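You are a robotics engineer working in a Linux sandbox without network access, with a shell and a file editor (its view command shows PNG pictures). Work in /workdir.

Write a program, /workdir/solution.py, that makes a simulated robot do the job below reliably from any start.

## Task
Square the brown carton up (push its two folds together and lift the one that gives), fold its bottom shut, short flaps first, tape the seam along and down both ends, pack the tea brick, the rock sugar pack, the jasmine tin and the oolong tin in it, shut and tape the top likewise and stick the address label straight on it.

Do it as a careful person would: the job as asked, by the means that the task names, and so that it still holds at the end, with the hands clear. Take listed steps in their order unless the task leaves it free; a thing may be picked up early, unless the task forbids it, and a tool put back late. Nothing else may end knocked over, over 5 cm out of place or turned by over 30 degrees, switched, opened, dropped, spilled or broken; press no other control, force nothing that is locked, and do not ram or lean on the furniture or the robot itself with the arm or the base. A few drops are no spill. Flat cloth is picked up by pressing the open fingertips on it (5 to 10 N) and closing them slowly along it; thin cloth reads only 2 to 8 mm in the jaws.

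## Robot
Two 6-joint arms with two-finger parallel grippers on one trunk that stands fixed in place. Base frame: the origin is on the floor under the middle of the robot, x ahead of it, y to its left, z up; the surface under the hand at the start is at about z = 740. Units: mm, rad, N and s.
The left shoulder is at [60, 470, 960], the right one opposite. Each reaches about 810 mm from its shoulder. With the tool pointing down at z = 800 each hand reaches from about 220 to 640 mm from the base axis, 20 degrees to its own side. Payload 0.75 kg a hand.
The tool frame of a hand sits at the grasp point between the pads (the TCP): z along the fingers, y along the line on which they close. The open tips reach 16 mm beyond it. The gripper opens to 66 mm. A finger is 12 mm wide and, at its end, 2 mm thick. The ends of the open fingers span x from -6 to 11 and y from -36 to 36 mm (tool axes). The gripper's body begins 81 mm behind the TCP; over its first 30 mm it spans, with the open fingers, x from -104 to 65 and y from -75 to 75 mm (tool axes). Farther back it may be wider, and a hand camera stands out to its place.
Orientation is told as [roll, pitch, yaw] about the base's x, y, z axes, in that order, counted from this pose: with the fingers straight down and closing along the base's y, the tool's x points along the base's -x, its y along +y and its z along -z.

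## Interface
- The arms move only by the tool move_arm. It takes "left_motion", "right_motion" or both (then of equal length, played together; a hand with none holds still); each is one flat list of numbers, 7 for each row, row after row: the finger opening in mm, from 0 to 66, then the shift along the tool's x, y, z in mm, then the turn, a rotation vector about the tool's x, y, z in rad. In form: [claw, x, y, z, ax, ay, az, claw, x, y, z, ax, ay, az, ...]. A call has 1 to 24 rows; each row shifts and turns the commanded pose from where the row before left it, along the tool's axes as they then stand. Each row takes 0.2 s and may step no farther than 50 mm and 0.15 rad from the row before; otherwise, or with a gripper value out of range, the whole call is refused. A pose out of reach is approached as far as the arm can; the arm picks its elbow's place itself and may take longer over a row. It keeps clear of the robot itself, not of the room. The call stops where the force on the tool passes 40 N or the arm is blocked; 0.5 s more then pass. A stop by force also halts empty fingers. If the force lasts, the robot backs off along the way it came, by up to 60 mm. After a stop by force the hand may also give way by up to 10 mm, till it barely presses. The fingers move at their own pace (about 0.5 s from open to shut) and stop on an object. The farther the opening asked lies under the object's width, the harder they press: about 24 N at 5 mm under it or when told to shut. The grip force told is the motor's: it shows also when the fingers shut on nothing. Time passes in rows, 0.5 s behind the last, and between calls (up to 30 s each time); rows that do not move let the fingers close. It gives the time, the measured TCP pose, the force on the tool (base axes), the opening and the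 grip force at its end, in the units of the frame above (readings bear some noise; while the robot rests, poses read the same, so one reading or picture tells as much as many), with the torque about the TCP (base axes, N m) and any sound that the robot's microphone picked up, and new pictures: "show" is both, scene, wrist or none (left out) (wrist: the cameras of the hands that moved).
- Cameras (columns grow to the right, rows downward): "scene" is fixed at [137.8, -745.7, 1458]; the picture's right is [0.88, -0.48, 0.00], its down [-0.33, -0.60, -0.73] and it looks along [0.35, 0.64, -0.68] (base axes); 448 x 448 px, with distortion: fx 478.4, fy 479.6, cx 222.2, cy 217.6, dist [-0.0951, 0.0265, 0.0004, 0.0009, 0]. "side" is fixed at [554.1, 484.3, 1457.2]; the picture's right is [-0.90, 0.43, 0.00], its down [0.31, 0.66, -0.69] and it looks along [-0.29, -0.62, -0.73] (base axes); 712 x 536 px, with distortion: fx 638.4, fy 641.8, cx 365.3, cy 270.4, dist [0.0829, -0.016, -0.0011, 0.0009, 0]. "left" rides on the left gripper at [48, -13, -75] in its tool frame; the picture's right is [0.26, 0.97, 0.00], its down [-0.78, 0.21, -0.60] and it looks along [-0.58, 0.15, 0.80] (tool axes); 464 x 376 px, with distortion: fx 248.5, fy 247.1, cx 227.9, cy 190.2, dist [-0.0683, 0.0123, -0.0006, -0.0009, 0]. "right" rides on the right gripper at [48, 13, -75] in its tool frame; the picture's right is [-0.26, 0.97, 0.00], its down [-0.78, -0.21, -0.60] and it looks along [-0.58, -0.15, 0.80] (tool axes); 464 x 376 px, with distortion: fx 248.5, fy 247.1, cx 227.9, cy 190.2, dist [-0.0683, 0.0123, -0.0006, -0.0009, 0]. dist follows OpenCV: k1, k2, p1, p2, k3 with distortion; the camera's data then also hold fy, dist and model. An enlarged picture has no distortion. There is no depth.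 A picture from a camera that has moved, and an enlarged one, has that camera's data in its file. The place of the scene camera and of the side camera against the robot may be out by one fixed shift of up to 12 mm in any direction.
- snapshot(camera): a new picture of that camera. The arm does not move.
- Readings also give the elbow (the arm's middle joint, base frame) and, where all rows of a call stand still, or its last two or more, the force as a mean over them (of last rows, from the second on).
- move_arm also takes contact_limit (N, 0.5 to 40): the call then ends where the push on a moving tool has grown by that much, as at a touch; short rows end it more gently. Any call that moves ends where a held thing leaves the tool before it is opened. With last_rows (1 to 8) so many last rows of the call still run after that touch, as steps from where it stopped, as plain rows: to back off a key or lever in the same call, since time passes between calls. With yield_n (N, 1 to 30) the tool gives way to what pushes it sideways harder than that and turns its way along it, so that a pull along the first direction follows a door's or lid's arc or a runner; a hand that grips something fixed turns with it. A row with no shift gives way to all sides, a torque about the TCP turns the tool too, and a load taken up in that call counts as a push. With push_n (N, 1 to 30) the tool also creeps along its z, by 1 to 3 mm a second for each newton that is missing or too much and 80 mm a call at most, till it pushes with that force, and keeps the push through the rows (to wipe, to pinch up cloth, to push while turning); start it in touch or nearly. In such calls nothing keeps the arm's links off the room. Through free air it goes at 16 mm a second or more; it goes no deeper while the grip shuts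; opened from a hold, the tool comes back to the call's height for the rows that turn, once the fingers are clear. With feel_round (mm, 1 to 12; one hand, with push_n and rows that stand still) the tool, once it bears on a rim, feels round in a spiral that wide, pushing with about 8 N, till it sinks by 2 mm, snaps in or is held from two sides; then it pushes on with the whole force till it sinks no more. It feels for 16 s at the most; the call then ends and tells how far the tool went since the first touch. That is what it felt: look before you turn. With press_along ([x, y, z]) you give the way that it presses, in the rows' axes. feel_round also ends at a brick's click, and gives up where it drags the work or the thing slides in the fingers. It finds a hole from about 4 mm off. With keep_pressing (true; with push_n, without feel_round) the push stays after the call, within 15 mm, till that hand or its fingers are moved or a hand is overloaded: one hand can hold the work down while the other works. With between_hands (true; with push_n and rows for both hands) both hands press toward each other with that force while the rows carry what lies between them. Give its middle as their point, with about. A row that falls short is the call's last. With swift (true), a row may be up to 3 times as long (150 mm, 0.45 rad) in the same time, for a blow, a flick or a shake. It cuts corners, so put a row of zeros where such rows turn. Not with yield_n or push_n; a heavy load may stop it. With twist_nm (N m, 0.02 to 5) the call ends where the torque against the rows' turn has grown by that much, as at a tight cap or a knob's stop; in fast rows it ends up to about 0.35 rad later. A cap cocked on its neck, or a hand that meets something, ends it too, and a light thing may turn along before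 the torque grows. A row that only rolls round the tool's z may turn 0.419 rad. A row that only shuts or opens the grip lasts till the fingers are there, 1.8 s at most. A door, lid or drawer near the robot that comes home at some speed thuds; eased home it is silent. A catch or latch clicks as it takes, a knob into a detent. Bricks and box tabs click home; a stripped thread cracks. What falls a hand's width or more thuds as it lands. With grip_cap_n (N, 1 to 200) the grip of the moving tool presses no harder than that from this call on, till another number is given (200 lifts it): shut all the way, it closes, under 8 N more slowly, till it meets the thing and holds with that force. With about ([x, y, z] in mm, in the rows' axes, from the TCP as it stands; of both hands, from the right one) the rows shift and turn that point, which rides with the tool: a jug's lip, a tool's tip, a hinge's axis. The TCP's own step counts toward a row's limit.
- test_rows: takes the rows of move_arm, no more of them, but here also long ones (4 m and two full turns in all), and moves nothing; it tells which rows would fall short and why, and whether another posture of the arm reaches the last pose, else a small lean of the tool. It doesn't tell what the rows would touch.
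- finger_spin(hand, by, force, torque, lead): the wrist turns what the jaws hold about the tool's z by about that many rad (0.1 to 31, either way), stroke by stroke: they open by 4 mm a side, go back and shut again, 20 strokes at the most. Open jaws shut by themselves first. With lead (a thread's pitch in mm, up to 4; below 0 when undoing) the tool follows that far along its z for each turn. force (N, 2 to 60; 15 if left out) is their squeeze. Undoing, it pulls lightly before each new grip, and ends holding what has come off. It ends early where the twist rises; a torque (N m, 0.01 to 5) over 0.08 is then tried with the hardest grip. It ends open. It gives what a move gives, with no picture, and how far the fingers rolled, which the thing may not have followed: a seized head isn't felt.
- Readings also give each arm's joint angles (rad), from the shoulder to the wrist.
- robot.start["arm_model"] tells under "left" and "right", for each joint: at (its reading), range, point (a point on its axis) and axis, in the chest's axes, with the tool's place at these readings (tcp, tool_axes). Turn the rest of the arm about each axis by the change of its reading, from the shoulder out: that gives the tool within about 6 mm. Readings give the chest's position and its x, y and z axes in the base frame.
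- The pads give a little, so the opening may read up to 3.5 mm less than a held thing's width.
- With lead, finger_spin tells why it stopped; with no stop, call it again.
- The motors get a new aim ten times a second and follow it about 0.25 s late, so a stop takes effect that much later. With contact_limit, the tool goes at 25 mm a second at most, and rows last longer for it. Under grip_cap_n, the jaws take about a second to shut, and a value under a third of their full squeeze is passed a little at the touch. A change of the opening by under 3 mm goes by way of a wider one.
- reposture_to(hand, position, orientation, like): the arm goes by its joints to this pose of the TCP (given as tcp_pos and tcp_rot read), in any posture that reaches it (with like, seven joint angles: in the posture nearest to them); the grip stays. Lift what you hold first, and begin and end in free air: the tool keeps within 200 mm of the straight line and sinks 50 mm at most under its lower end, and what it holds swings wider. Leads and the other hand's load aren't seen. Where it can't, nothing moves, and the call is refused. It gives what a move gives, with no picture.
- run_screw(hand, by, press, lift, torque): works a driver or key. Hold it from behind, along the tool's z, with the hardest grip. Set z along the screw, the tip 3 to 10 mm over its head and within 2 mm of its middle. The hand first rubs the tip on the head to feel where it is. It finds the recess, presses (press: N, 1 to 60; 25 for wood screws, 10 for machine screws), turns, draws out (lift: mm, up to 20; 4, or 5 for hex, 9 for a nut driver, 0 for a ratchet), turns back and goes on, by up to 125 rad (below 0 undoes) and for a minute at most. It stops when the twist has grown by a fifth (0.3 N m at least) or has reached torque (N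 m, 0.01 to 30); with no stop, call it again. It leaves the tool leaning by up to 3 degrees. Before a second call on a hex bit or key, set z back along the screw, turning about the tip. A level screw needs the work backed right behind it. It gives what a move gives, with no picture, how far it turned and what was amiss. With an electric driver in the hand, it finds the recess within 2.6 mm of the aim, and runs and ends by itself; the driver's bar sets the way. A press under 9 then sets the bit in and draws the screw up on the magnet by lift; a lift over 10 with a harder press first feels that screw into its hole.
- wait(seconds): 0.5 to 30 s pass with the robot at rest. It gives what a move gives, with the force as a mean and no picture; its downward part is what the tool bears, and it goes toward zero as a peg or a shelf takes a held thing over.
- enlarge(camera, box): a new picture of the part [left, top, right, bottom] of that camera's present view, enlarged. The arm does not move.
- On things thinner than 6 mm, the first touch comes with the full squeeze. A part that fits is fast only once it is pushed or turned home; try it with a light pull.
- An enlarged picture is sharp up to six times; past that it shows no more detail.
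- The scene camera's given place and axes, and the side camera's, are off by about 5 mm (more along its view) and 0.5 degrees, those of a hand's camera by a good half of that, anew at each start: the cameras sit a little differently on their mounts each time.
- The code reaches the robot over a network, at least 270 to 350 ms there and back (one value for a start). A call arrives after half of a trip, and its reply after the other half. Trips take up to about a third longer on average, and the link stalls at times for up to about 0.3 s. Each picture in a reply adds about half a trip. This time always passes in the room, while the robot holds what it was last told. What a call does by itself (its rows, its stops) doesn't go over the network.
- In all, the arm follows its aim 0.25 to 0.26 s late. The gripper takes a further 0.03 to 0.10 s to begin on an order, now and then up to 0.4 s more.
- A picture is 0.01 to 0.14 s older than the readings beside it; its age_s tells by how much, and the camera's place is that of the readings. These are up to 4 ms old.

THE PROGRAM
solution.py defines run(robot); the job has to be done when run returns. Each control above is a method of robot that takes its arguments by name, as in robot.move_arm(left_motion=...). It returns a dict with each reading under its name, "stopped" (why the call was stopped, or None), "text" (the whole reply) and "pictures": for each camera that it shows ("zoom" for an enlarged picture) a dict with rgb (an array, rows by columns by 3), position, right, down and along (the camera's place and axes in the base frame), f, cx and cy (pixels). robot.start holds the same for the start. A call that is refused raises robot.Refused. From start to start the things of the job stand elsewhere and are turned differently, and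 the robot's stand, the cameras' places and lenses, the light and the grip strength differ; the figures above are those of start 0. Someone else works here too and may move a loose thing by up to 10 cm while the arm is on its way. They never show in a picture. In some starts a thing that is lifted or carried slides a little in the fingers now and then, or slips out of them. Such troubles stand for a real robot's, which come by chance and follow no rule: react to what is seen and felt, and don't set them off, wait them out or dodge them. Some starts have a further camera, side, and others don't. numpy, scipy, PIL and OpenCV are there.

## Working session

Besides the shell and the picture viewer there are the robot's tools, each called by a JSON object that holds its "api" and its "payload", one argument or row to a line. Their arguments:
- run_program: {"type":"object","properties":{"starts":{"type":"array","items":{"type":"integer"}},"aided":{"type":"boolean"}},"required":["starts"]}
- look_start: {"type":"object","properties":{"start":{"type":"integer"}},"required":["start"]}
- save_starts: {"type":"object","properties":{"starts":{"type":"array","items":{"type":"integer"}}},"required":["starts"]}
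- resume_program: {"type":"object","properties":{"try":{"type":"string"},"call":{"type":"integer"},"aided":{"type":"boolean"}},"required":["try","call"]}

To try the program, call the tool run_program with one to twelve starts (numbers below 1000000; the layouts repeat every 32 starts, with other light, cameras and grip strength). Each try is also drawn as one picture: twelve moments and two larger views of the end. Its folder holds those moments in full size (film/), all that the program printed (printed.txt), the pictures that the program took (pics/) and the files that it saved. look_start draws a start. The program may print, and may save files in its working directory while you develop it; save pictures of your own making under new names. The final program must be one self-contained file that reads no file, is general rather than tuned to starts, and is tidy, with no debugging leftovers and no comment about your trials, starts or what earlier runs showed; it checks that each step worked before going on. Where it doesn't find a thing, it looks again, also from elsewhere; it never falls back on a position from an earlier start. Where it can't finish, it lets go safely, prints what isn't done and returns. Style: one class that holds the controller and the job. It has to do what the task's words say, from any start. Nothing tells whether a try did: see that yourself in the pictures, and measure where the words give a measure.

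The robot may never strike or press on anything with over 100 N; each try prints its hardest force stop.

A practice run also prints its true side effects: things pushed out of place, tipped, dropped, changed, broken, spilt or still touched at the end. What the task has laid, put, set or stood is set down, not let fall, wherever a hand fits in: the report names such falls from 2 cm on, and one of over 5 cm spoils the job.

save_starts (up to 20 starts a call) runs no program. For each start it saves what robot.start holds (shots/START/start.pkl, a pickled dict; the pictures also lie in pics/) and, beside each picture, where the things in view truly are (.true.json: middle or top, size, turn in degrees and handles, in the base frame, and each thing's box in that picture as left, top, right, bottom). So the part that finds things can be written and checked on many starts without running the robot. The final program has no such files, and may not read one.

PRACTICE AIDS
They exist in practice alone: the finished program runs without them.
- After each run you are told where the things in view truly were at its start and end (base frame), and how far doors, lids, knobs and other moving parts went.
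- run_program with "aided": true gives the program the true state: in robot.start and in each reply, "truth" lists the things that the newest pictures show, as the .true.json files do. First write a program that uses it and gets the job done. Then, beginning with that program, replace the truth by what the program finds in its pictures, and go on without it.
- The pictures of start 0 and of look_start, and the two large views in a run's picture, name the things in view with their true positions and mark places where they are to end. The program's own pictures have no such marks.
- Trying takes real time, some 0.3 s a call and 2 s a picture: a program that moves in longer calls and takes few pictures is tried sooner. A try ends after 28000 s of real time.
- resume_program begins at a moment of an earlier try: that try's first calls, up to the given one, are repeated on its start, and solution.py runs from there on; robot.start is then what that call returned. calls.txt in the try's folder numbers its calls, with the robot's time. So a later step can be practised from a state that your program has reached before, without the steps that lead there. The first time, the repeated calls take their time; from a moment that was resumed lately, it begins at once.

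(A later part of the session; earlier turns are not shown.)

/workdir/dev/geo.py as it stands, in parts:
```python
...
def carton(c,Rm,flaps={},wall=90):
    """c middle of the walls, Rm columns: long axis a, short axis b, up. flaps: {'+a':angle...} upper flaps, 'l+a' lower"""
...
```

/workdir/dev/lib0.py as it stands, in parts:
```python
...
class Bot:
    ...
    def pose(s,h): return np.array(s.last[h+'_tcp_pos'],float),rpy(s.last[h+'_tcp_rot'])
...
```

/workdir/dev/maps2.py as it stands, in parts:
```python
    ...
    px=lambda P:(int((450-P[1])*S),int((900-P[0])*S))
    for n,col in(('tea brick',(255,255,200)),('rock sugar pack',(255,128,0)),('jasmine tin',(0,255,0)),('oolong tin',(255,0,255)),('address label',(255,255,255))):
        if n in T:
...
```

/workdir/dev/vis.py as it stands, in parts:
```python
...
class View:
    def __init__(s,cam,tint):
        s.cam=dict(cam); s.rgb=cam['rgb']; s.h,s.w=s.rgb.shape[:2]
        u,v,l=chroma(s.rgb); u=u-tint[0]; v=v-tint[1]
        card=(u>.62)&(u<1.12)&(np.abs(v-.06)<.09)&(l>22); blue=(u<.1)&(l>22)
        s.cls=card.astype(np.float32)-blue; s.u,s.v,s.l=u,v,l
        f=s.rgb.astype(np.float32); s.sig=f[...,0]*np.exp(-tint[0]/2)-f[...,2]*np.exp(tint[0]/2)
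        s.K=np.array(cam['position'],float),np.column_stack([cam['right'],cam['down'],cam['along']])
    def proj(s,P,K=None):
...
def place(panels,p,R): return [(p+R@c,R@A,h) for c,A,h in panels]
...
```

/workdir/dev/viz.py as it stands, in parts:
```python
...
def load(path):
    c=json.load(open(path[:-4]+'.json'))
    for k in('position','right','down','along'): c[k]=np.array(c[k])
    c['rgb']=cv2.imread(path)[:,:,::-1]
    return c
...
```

View /workdir/tmp/o.png

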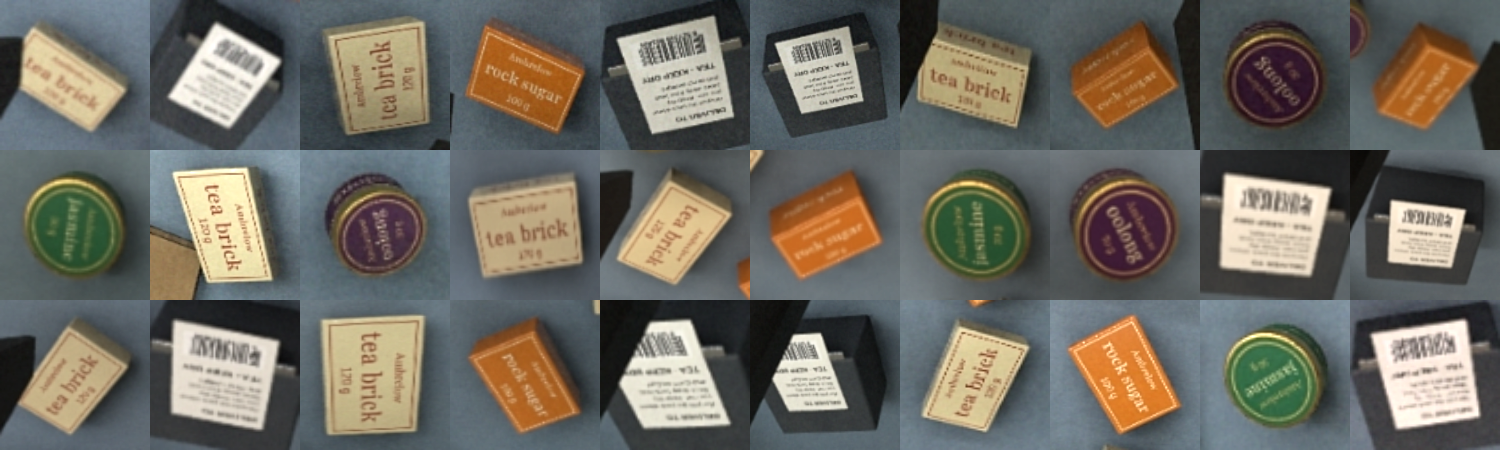

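```bash
cd /workdir && cat > src/a_base.py <<'E'
"""Makes up a carton, packs it, tapes it and labels it with two arms.

The cameras and the arms are first calibrated against each other on the flat carton. Every later step fits a model of
the thing that it handles to new pictures, acts, and checks the outcome. Lengths are in mm, joint angles in rad and
all other angles in degrees.
"""
from types import SimpleNamespace

import cv2
import numpy as np
from scipy.optimize import least_squares
from scipy.sparse.csgraph import dijkstra
from scipy.spatial.transform import Rotation

X, Y, Z = np.eye(3)
TABLE = 740.0
HANDS = ('left', 'right')
OTHER = {'left': 'right', 'right': 'left'}


class Trouble(Exception):
    """A step did not go as it should."""


# ---------------------------------------------------------------------------------------------------------- geometry

def unit(v):
    return np.asarray(v, float) / np.linalg.norm(v)


def sin(degrees):
    return np.sin(np.radians(degrees))


def cos(degrees):
    return np.cos(np.radians(degrees))


def heading(degrees):
    return np.array([cos(degrees), sin(degrees), 0.0])


def bearing(v):
    return np.degrees(np.arctan2(v[1], v[0]))


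def wrap(angle, period=360.0):
    return (angle + period / 2) % period - period / 2


def rotation(vector):
    return Rotation.from_rotvec(vector).as_matrix()


def rotation_vector(matrix):
    return Rotation.from_matrix(matrix).as_rotvec()


def turn(axis, degrees):
    return rotation(unit(axis) * np.radians(degrees))


def spin(axis, radians):
    """Rotation matrices about the coordinate axis with that index, for an array of angles."""
    i, j = (axis + 1) % 3, (axis + 2) % 3
    m = np.zeros(np.shape(radians) + (3, 3))
    m[..., axis, axis] = 1
    m[..., i, i] = m[..., j, j] = np.cos(radians)
    m[..., j, i] = np.sin(radians)
    m[..., i, j] = -m[..., j, i]
    return m


def frame(z, x):
    """Axes with that z, and an x as near to the given one as can be."""
    z = unit(z)
    x = unit(x - z * np.dot(x, z))
    return np.column_stack([x, np.cross(z, x), z])


def lean(azimuth, tilt, roll=0.0):
    """Tool axes: the fingers point down, tilted toward the azimuth; without a roll they close level."""
    ahead = heading(azimuth)
    return frame(ahead * sin(tilt) - Z * cos(tilt), -ahead * cos(tilt) - Z * sin(tilt)) @ turn(Z, roll)


def by_tip(point, axes, tip=(2.5, 0.0, 16.0)):
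    """The tool pose that puts a point of the hand (the shut fingertips if none is named) at that place."""
    return point - axes @ tip, axes


def shifted(pose, by):
    return pose[0] + by, pose[1]


def backed(pose, distance):
    return shifted(pose, -pose[1][:, 2] * distance)


def grid(low, high, counts=(2, 2, 2)):
    lines = [np.linspace(a, b, n) for a, b, n in zip(low, high, counts)]
    return np.stack(np.meshgrid(*lines, indexing='ij'), -1).reshape(-1, len(lines))


def drum(x, y, radius, low, high):
    return np.array([heading(a) * radius + [x, y, z] for a in range(0, 360, 18) for z in (low, high)])


def placed(points, place):
    """Points of a thing that stands on the table at (x, y, yaw)."""
    return points @ spin(2, np.radians(place[2])).T + [place[0], place[1], TABLE]


def block(place, low, high):
    """An obstacle: the box between two corners, given in the axes of a thing at that place."""
    low, high = np.array(low, float), np.array(high, float)
    return placed((low + high) / 2, place), turn(Z, place[2]), (high - low) / 2


def distance_to(box, points):
    centre, axes, half = box
    out = np.abs((points - centre) @ axes) - half
    return np.linalg.norm(np.maximum(out, 0), axis=-1) + np.minimum(out.max(-1), 0)


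# ---------------------------------------------------------------------------------------------------------- the arms

SHOULDER = {'left': np.array([60.0, 470.0, 960.0]), 'right': np.array([60.0, -470.0, 960.0])}
MIRROR = {'left': np.array([-1.0, 1, 1, -1, 1, -1]), 'right': np.ones(6)}
UPPER_ARM, FOREARM, HAND_LENGTH, ELBOW_OFFSET = 305.85, 300.0, 199.74, 0.196
JOINT_LOW = np.array([-3.054, -1.815, 0.035, -3.054, -1.833, -3.054])
JOINT_HIGH = np.array([3.054, 1.222, 3.107, 3.054, 2.199, 3.054])
ROBOT_BODY = [block((0, 0, 0), (-200, -650, -300), (168, 650, 93))] + [
    block((60, y, 0), (-75, -75, 90), (75, 75, 240)) for y in (-470, 470)]
WIDE = 66.0


def forward(hand, joints):
    """TCP, tool axes, elbow and wrist, for one set of joint angles or an array of them."""
    q = np.moveaxis(joints * MIRROR[hand], -1, 0)
    waist = spin(2, q[0])
    elbow = SHOULDER[hand] + (waist @ spin(1, q[1] + ELBOW_OFFSET))[..., 2] * UPPER_ARM
    forearm = waist @ spin(1, q[1] + q[2])
    wrist = elbow + forearm[..., 2] * FOREARM
    axes = forearm @ spin(2, q[3]) @ spin(1, q[4]) @ spin(2, q[5])
    return wrist + axes[..., 2] * HAND_LENGTH, axes, elbow, wrist


def inverse(hand, position, axes, flipped=False):
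    """Joint angles for tool poses, with the elbow up, and how much reach is left."""
    to_wrist = position - axes[..., 2] * HAND_LENGTH - SHOULDER[hand]
    span = np.linalg.norm(to_wrist, axis=-1)
    d = np.minimum(span, UPPER_ARM + FOREARM - 0.05)
    slope = np.arccos(to_wrist[..., 2] / span)
    waist = np.arctan2(to_wrist[..., 1], to_wrist[..., 0])
    shoulder = slope - np.arccos((UPPER_ARM ** 2 + d * d - FOREARM ** 2) / (2 * UPPER_ARM * d)) - ELBOW_OFFSET
    pitch = slope + np.arccos((FOREARM ** 2 + d * d - UPPER_ARM ** 2) / (2 * FOREARM * d))
    m = np.swapaxes(spin(2, waist) @ spin(1, pitch), -1, -2) @ axes
    s = -1 if flipped else 1
    wrist = (np.arctan2(s * m[..., 1, 2], s * m[..., 0, 2]), s * np.arccos(np.clip(m[..., 2, 2], -1, 1)),
             np.arctan2(s * m[..., 2, 1], -s * m[..., 2, 0]))
    return np.stack([waist, shoulder, pitch - shoulder, *wrist], -1) * MIRROR[hand], UPPER_ARM + FOREARM - span


def hand_points(gap):
    """Points on the fingers, the slide, the two cameras and the motor, in tool axes."""
    fingers = [grid((-3 - 24 * t, gap / 2, 16 - 62 * t), (8 + 11 * t, gap / 2 + 2 + 24 * t, 16 - 62 * t), (2, 2, 1))
               * [1, side, 1] for t in (0, 0.3, 0.65, 1) for side in (-1, 1)]
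    return np.vstack(fingers + [grid((-20, -75, -98), (20, 75, -72), (2, 5, 2)),
                                grid((-108, -21, -133), (-65, 21, -93)),
                                grid((62, -24, -92), (62, 24, -72), (1, 2, 2)),
                                grid((-40, -25, -165), (20, 25, -125))])


def arm_spheres(hand, joints, points):
    """Centres and radii that stand for an arm with those points on its tool."""
    tcp, axes, elbow, wrist = forward(hand, joints)
    links = [wrist + axes[..., 2] * 35] + [wrist + (elbow - wrist) * t for t in (0, 0.2, 0.4, 0.6, 0.8, 1)]
    centres = np.concatenate([tcp[..., None, :] + points @ np.swapaxes(axes, -1, -2), np.stack(links, -2)], -2)
    return centres, np.r_[np.zeros(len(points)), np.full(len(links), 36.0)]
E
cat > src/b_vision.py <<'E'


# -------------------------------------------------------------------------------------------- shapes of the things
# A shape is a list of convex parts, each given by its corners.

HALF_LONG, HALF_WIDE, FLAP, BOARD = 111.5, 81.5, 80.0, 3.0      # the carton: to the middle of its walls; its card
HINGE_SHORT, HINGE_LONG = 47.0, 50.5                            # from the middle of the walls to the flaps' hinges
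GOODS = {'tea brick': (85, 52, 26), 'rock sugar pack': (75, 50, 36),
         'jasmine tin': (54, 54, 40), 'oolong tin': (54, 54, 40)}
LABEL_HEIGHT = 75.0


def flat_shape():
    """The flat carton; x runs from the fold that stays to the one that gives."""
    parts = []
    for x, z, half, hinge, slope in ((-80, 1.5, 110, HINGE_LONG, 0), (110, 4.75, 80, HINGE_SHORT, -2),
                                     (-110, 8, 80, HINGE_SHORT, -2), (80, 11, 110, HINGE_LONG, 0)):
        panels = [grid((-half, -hinge, -1.5), (half, hinge, 1.5))]
        panels += [grid((3.7 - half, side * hinge, -1.5), (half - 3.7, side * (hinge + FLAP), 1.5)) for side in (-1, 1)]
        parts += [panel @ turn(Y, slope).T + [x, 0, z] for panel in panels]
    return parts


def tube_shape(upper, lower, shear=0.0):
    """The squared carton about the middle of its walls, with x along its length and z up its walls.

    The flaps' angles run from 0 (open) to 90 (shut), in the order +x, -x, +y, -y.
    """
    parts = []
    for k, (out, reach, half, hinge) in enumerate(((X, HALF_LONG, 80, HINGE_SHORT), (-X, HALF_LONG, 80, HINGE_SHORT),
                                                   (Y, HALF_WIDE, 110, HINGE_LONG), (-Y, HALF_WIDE, 110, HINGE_LONG))):
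        along = np.cross(Z, out)
        parts.append(grid((-1.5, -half, -hinge), (1.5, half, hinge)) @ [out, along, Z] + out * reach)
        for up, angle in ((Z, upper[k]), (-Z, lower[k])):
            axes = [out * cos(angle) + up * sin(angle), along, up * cos(angle) - out * sin(angle)]
            parts.append(grid((-1.5, 3.7 - half, 0), (1.5, half - 3.7, FLAP)) @ axes + out * reach + up * hinge)
    return [part @ [X, X * sin(shear) + Y * cos(shear), Z] for part in parts]


def goods_shape(name):
    length, width, height = GOODS[name]
    if length == width:
        return [drum(0, 0, width / 2, 0, height)]
    return [grid((-length / 2, -width / 2, 0), (length / 2, width / 2, height))]


def gun_shape():
    """The roll and the handle of the tape gun as it lies; x runs from the middle of the handle to the nose."""
    return [drum(130, 26, 54, 5, 53), grid((-60, -10, 17), (70, 10, 41))]


def label_shape():
    return [grid((-50, -35, 0), (50, 35, 0.2))]


# ------------------------------------------------------------------------------------------------------------ pictures

def chroma(rgb):
    """Warmth, greenness and brightness of each pixel."""
    r, g, b = np.moveaxis(np.log(cv2.GaussianBlur(rgb, (0, 0), 0.8).astype(np.float32) + 2), -1, 0)
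    return r - b, g - (r + b) / 2, np.exp((r + g + b) / 3)


def project(view, points, pose=None):
    position, axes = pose or view.pose
    local = (points - position) @ axes
    depth = np.maximum(local[..., 2], 5)
    x, y = local[..., 0] / depth, local[..., 1] / depth
    k1, k2, p1, p2 = view.distortion[:4]
    r2 = np.minimum(x * x + y * y, 2.5)
    radial = 1 + k1 * r2 + k2 * r2 * r2
    bent = x * radial + 2 * p1 * x * y + p2 * (r2 + 2 * x * x), y * radial + p1 * (r2 + 2 * y * y) + 2 * p2 * x * y
    return np.stack(bent, -1) * view.focal + view.centre


def sample(image, pixels):
    """The image's values at those pixels; zero outside of it."""
    flat = pixels.reshape(-1, 2).astype(np.float32)
    padded = np.pad(flat, ((0, -len(flat) % 1024), (0, 0))).reshape(-1, 1024, 2)
    values = cv2.remap(image.astype(np.float32, copy=False), padded, None, cv2.INTER_LINEAR)
    return values.reshape(-1, *image.shape[2:])[:len(flat)].reshape(pixels.shape[:-1] + image.shape[2:])


def make_view(picture):
    distortion = picture.get('dist')
    axes = np.column_stack([picture['right'], picture['down'], picture['along']])
    told = np.array(picture['position'], float), Rotation.from_matrix(axes).as_matrix()
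    return SimpleNamespace(rgb=picture['rgb'], told=told, pose=told, size=np.array(picture['rgb'].shape[1::-1]),
                           distortion=np.zeros(4) if distortion is None else distortion,
                           focal=np.array([picture['f'], picture.get('fy') or picture['f']]),
                           centre=np.array([picture['cx'], picture['cy']]) - 0.5)


def table_tint(view):
    """The table's chroma in this picture: that of the coolest part of what lies where the table is."""
    pixels = project(view, grid((290, -700, TABLE), (600, 400, TABLE), (40, 90, 1)))
    values = sample(np.dstack(chroma(view.rgb)), pixels[((pixels > 0) & (pixels < view.size - 1)).all(1)])
    if len(values) < 200:
        return None
    values = values[values[:, 2] >= np.percentile(values[:, 2], 40)]
    return np.median(values[values[:, 0] <= np.percentile(values[:, 0], 35)], 0)


def colour_masks(rgb, tint):
    """Which pixels may belong to what, judged by their colour against the table's."""
    warm, green, light = chroma(rgb)
    warm, green, light = warm - tint[0], green - tint[1], light / tint[2]
    table = (warm < 0.1) & (np.abs(green) < 0.09) & (light > 0.3)
    grey = (np.abs(warm - 0.25) < 0.17) & (np.abs(green) < 0.09)
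    return {'table': table,
            'coloured': ~table & ~grey & (light > 0.15),
            'dark': grey & (light < 0.8),
            'white': grey & (light > 1.1),
            'card': (warm > 0.62) & (warm < 1.12) & (np.abs(green - 0.06) < 0.09) & (light > 0.25),
            'red': (warm > 0.9) & (green < -0.2),
            'orange': (warm > 1.15) & (green > -0.12),
            'tea brick': (warm > 0.44) & (warm < 0.7) & (np.abs(green - 0.04) < 0.07) & (light > 0.95),
            'rock sugar pack': (warm > 1.15) & (green > -0.12),
            'jasmine tin': (green > 0.2) & (warm < 0.65),
            'oolong tin': (green < -0.15) & (warm < 0.85)}


def outline(view, parts):
    """Points on a shape's silhouette, as weights of its corners, with their pixels and outward normals."""
    corners = np.vstack(parts)
    local = (corners - view.pose[0]) @ view.pose[1]
    if local[:, 2].min() < 15:
        return np.zeros((0, len(corners))), np.zeros((0, 2)), np.zeros((0, 2))
    plain = (local[:, :2] / local[:, 2:] * view.focal).astype(np.float32)
    covered = np.zeros(view.size[::-1], np.uint8)
    weights, pixels, normals, first = [], [], [], 0
    for part in parts:
        ring = first + cv2.convexHull(plain[first:first + len(part)], returnPoints=False).ravel()
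        ahead = np.roll(ring, -1)
        lengths = np.linalg.norm(plain[ahead] - plain[ring], axis=1)
        counts = np.clip(lengths / 5, 1, 40).astype(int)
        side = np.repeat(np.arange(len(ring)), counts)
        t = np.concatenate([(np.arange(n) + 0.5) / n for n in counts])[:, None]
        begin, end = np.eye(len(corners))[ring[side]], np.eye(len(corners))[ahead[side]]
        mix = begin * (1 - t) + end * t
        here = project(view, mix @ corners)
        tangent = project(view, (mix + 0.01 * (end - begin)) @ corners) - here
        rim = np.clip(np.vstack([here, project(view, part)]), -3000, 3000)
        cv2.fillConvexPoly(covered, cv2.convexHull((rim * 8).astype(np.int32)), 1, shift=3)
        keep = lengths[side] > (3 if len(part) > 8 else 9)
        weights.append(mix[keep])
        pixels.append(here[keep])
        normals.append((tangent[:, ::-1] * [1, -1] / (np.linalg.norm(tangent, axis=1)[:, None] + 1e-9))[keep])
        first += len(part)
    weights, pixels, normals = np.vstack(weights), np.vstack(pixels), np.vstack(normals)
    if not len(pixels):
        return weights, pixels, normals
    free = ((pixels > 3) & (pixels < view.size - 4)).all(1)
    for step in (1.8, 5):
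        free &= sample(covered, pixels + normals * step) < 0.3
    return weights[free], pixels[free], normals[free]


def find_edges(view, pixels, normals, reach, inside, outside):
    """Seeks along each normal for a step from the inside colour to an outside one: where found, and at what pixel."""
    if not len(pixels):
        return np.zeros(0, bool), pixels
    steps = np.arange(-2 * int(reach) - 11, 2 * int(reach) + 12) / 2
    line = pixels[:, None] + normals[:, None] * steps[:, None]
    colour = sample(view.rgb, line)
    within, beyond = sample(view.masks[inside], line), sample(sum(view.masks[name] for name in outside), line)
    middle = np.arange(11, len(steps) - 11)

    def mean(values, low, high):
        return np.mean([values[:, middle + k] for k in range(low, high)], 0)

    contrast = mean(colour, -3, 0) - mean(colour, 1, 4)
    axis = np.array([1, 0, -1]) if inside == 'card' else None
    strength = np.linalg.norm(contrast, axis=2) if axis is None else contrast @ axis
    strength *= (mean(within, -9, -2) > 0.6) & (mean(beyond, 4, 11) > 0.55)
    best = (strength * (1 - 0.3 * (steps[middle] / (reach + 1)) ** 2)).argmax(1)
    rows = np.arange(len(pixels))
    near = middle[best][:, None] + np.arange(-4, 5)
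    slope = colour[rows[:, None], near - 1] - colour[rows[:, None], near + 1]
    weight = np.maximum((slope * (contrast[rows, best][:, None] if axis is None else axis)).sum(2), 0) ** 2 + 1e-9
    return strength[rows, best] > 4, pixels + normals * ((weight * steps[near]).sum(1) / weight.sum(1))[:, None]


def match(view, parts, reach, inside='card', outside=('table',)):
    """The edges in a picture that answer a shape's silhouette, sought that many mm to either side."""
    weights, pixels, normals = outline(view, parts)
    scale = view.focal[0] / np.linalg.norm(np.vstack(parts).mean(0) - view.pose[0])
    found, edges = find_edges(view, pixels, normals, np.clip(reach * scale, 2, 30), inside, outside)
    return SimpleNamespace(view=view, weights=weights[found], edges=edges[found], normals=normals[found], scale=scale,
                           sought=len(pixels))


def misses(edges, corners, pose=None):
    """By how many mm the silhouette misses each edge."""
    return ((project(edges.view, edges.weights @ corners, pose) - edges.edges) * edges.normals).sum(1) / edges.scale


def fit(views, shape, guess, spread, reaches=(14, 7, 3), **colours):
    """Fits the numbers of a shape to its silhouettes: the numbers, and the share of the outline that agrees."""
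    guess, spread = np.array(guess, float), np.array(spread, float)
    change = np.zeros(len(guess))
    for reach in reaches:
        parts = shape(guess + change * spread)
        matches = [match(view, parts, reach, **colours) for view in views]

        def errors(c):
            corners = np.vstack(shape(guess + c * spread))
            return np.concatenate([misses(edges, corners) for edges in matches] + [c])

        result = least_squares(errors, change, loss='cauchy', f_scale=max(1.2, reach / 4), max_nfev=12)
        change = result.x
    agreeing = (np.abs(result.fun[:-len(guess)]) < 2.5).sum()
    return guess + change * spread, agreeing / max(1, sum(edges.sought for edges in matches))


def search(views, colour, points, places, around=None):
    """Of the places (x, y, yaw), the one where a thing's points show its colour best, and how well (up to 1).

    A point that shows the table counts against a place, and so does the colour at the points around the thing.
    """
    axes = np.swapaxes(spin(2, np.radians(places[:, 2])), 1, 2)
    origins = np.c_[places[:, :2], np.full(len(places), TABLE)][:, None]
    scores = np.zeros(len(places))
    for view in views:
        own = cv2.blur(view.masks[colour].astype(np.float32), (3, 3))
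        scores += sample(own - view.masks['table'], project(view, points @ axes + origins)).mean(1)
        if around is not None:
            scores -= sample(own, project(view, around @ axes + origins)).mean(1)
    return places[scores.argmax()], scores.max() / len(views)


def places_near(place, distance, angle, counts):
    return grid((-distance, -distance, -angle), (distance, distance, angle), counts) + place[:3]


def nudged(pose, change):
    return pose[0] + pose[1] @ change[:3], pose[1] @ rotation(change[3:])


def sight(view, parts):
    """Corrects the pose of a picture's camera, which may be several degrees out, by a carton at a known place."""
    corners, start = np.vstack(parts), view.pose
    weights, pixels, normals = (a[::2] for a in outline(view, parts))
    if len(pixels) < 20:
        return
    contrast = cv2.blur(view.masks['card'].astype(np.float32) - view.masks['table'], (5, 5))
    shifts, middle, best = grid((-60, -60), (60, 60), (31, 31))[:, None], pixels.mean(0), -np.inf
    for angle in np.radians(np.arange(-9, 10, 3)):
        tried = (pixels - middle) @ spin(2, angle)[:2, :2] + middle + shifts
        score = (sample(contrast, tried - normals * 6) - sample(contrast, tried + normals * 6)).mean(1)
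        if score.max() > best:
            best, found = score.max(), tried[score.argmax()]
    edges = SimpleNamespace(view=view, weights=weights, edges=found, normals=normals, scale=1.0)
    change = np.zeros(6)
    for reach, slack in ((18, 1), (9, 10), (5, 15), (3, 15)):
        spread = np.array([slack] * 3 + [0.1] * 3)
        change = spread * least_squares(lambda c: np.r_[misses(edges, corners, nudged(start, c * spread)), c],
                                        change / spread, loss='soft_l1', max_nfev=10).x
        view.pose = nudged(start, change)
        edges = match(view, parts, reach)
E
cat > tmp/board.py <<'E'
import sys; sys.path.insert(0,'dev')
from vis import *
out,p,R=pickle.load(open('tmp/057_start6.pkl','rb'))
ims=[cv2.resize(out[i][2].rgb,None,fx=1.5,fy=1.5) for i in(4,5,12,13,6,7)]
cv2.imwrite('tmp/o.png',(np.vstack([np.hstack(ims[:3]),np.hstack(ims[3:])])[...,::-1]*1.4).clip(0,255).astype(np.uint8))
E
python3 tmp/board.py
```

```text
(no output)
```

View /workdir/tmp/o.png

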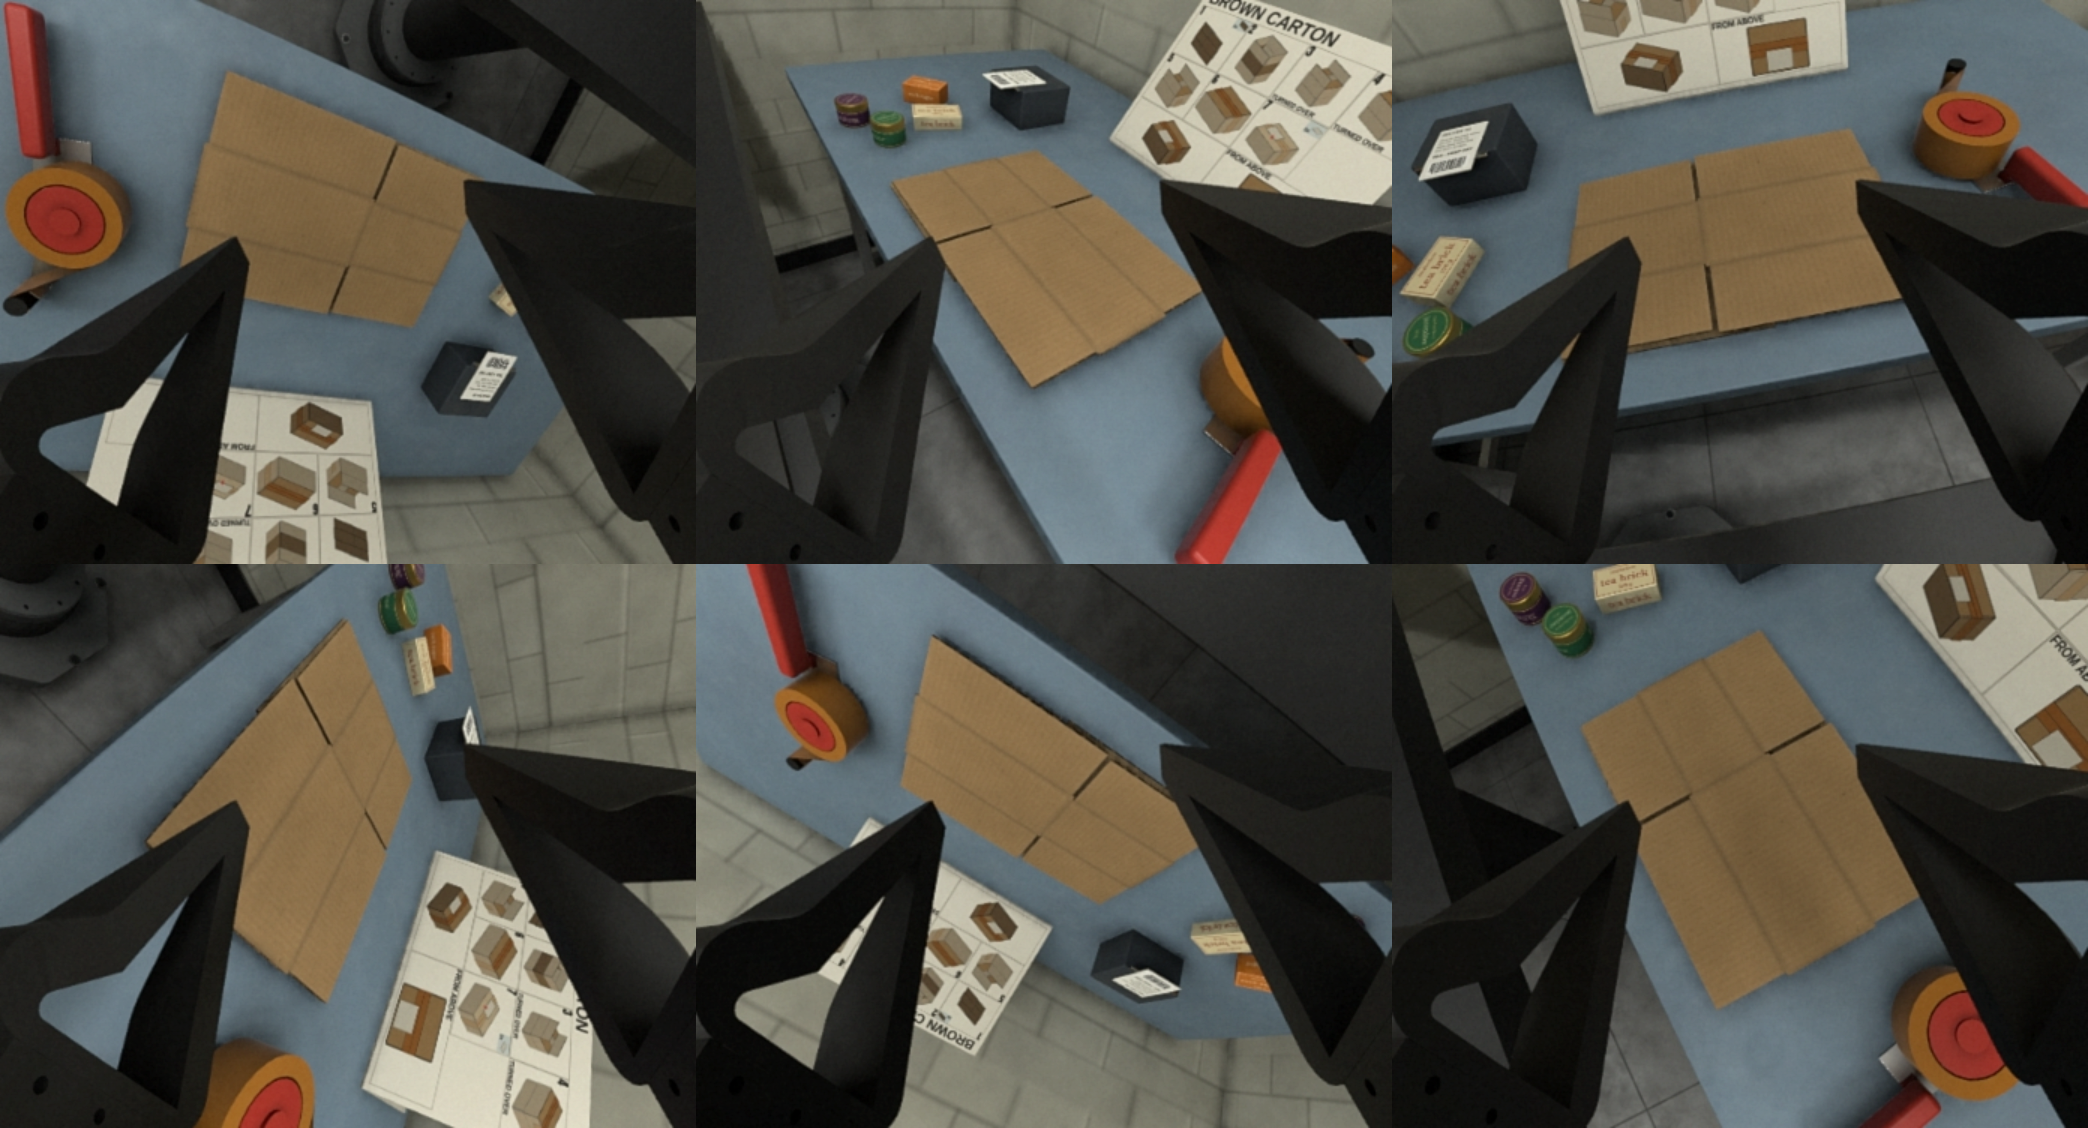

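```bash
cd /workdir; ls; ls src dev tmp | head -100
```

```text
dev
pics
runs
shots
solution.py
src
start0
tmp
dev:
__pycache__
e1.py
fing.py
geo.py
lib0.py
lib1.py
lib2.py
maps.py
maps2.py
sheet.py
tab.py
vis.py
viz.py

src:
a_base.py
b_vision.py

tmp:
057_start6.pkl
058_start14.pkl
058_start16.pkl
a.py
board.py
cal1.py
cal2.py
cal3.py
cal4.py
col.py
col2.py
err1.py
fing0.pkl
fing1.pkl
fing2.pkl
fric.py
lay.pkl
lay.py
lay0.png
lay1.png
o.png
ov.py
pack.py
s.png
z.png
```

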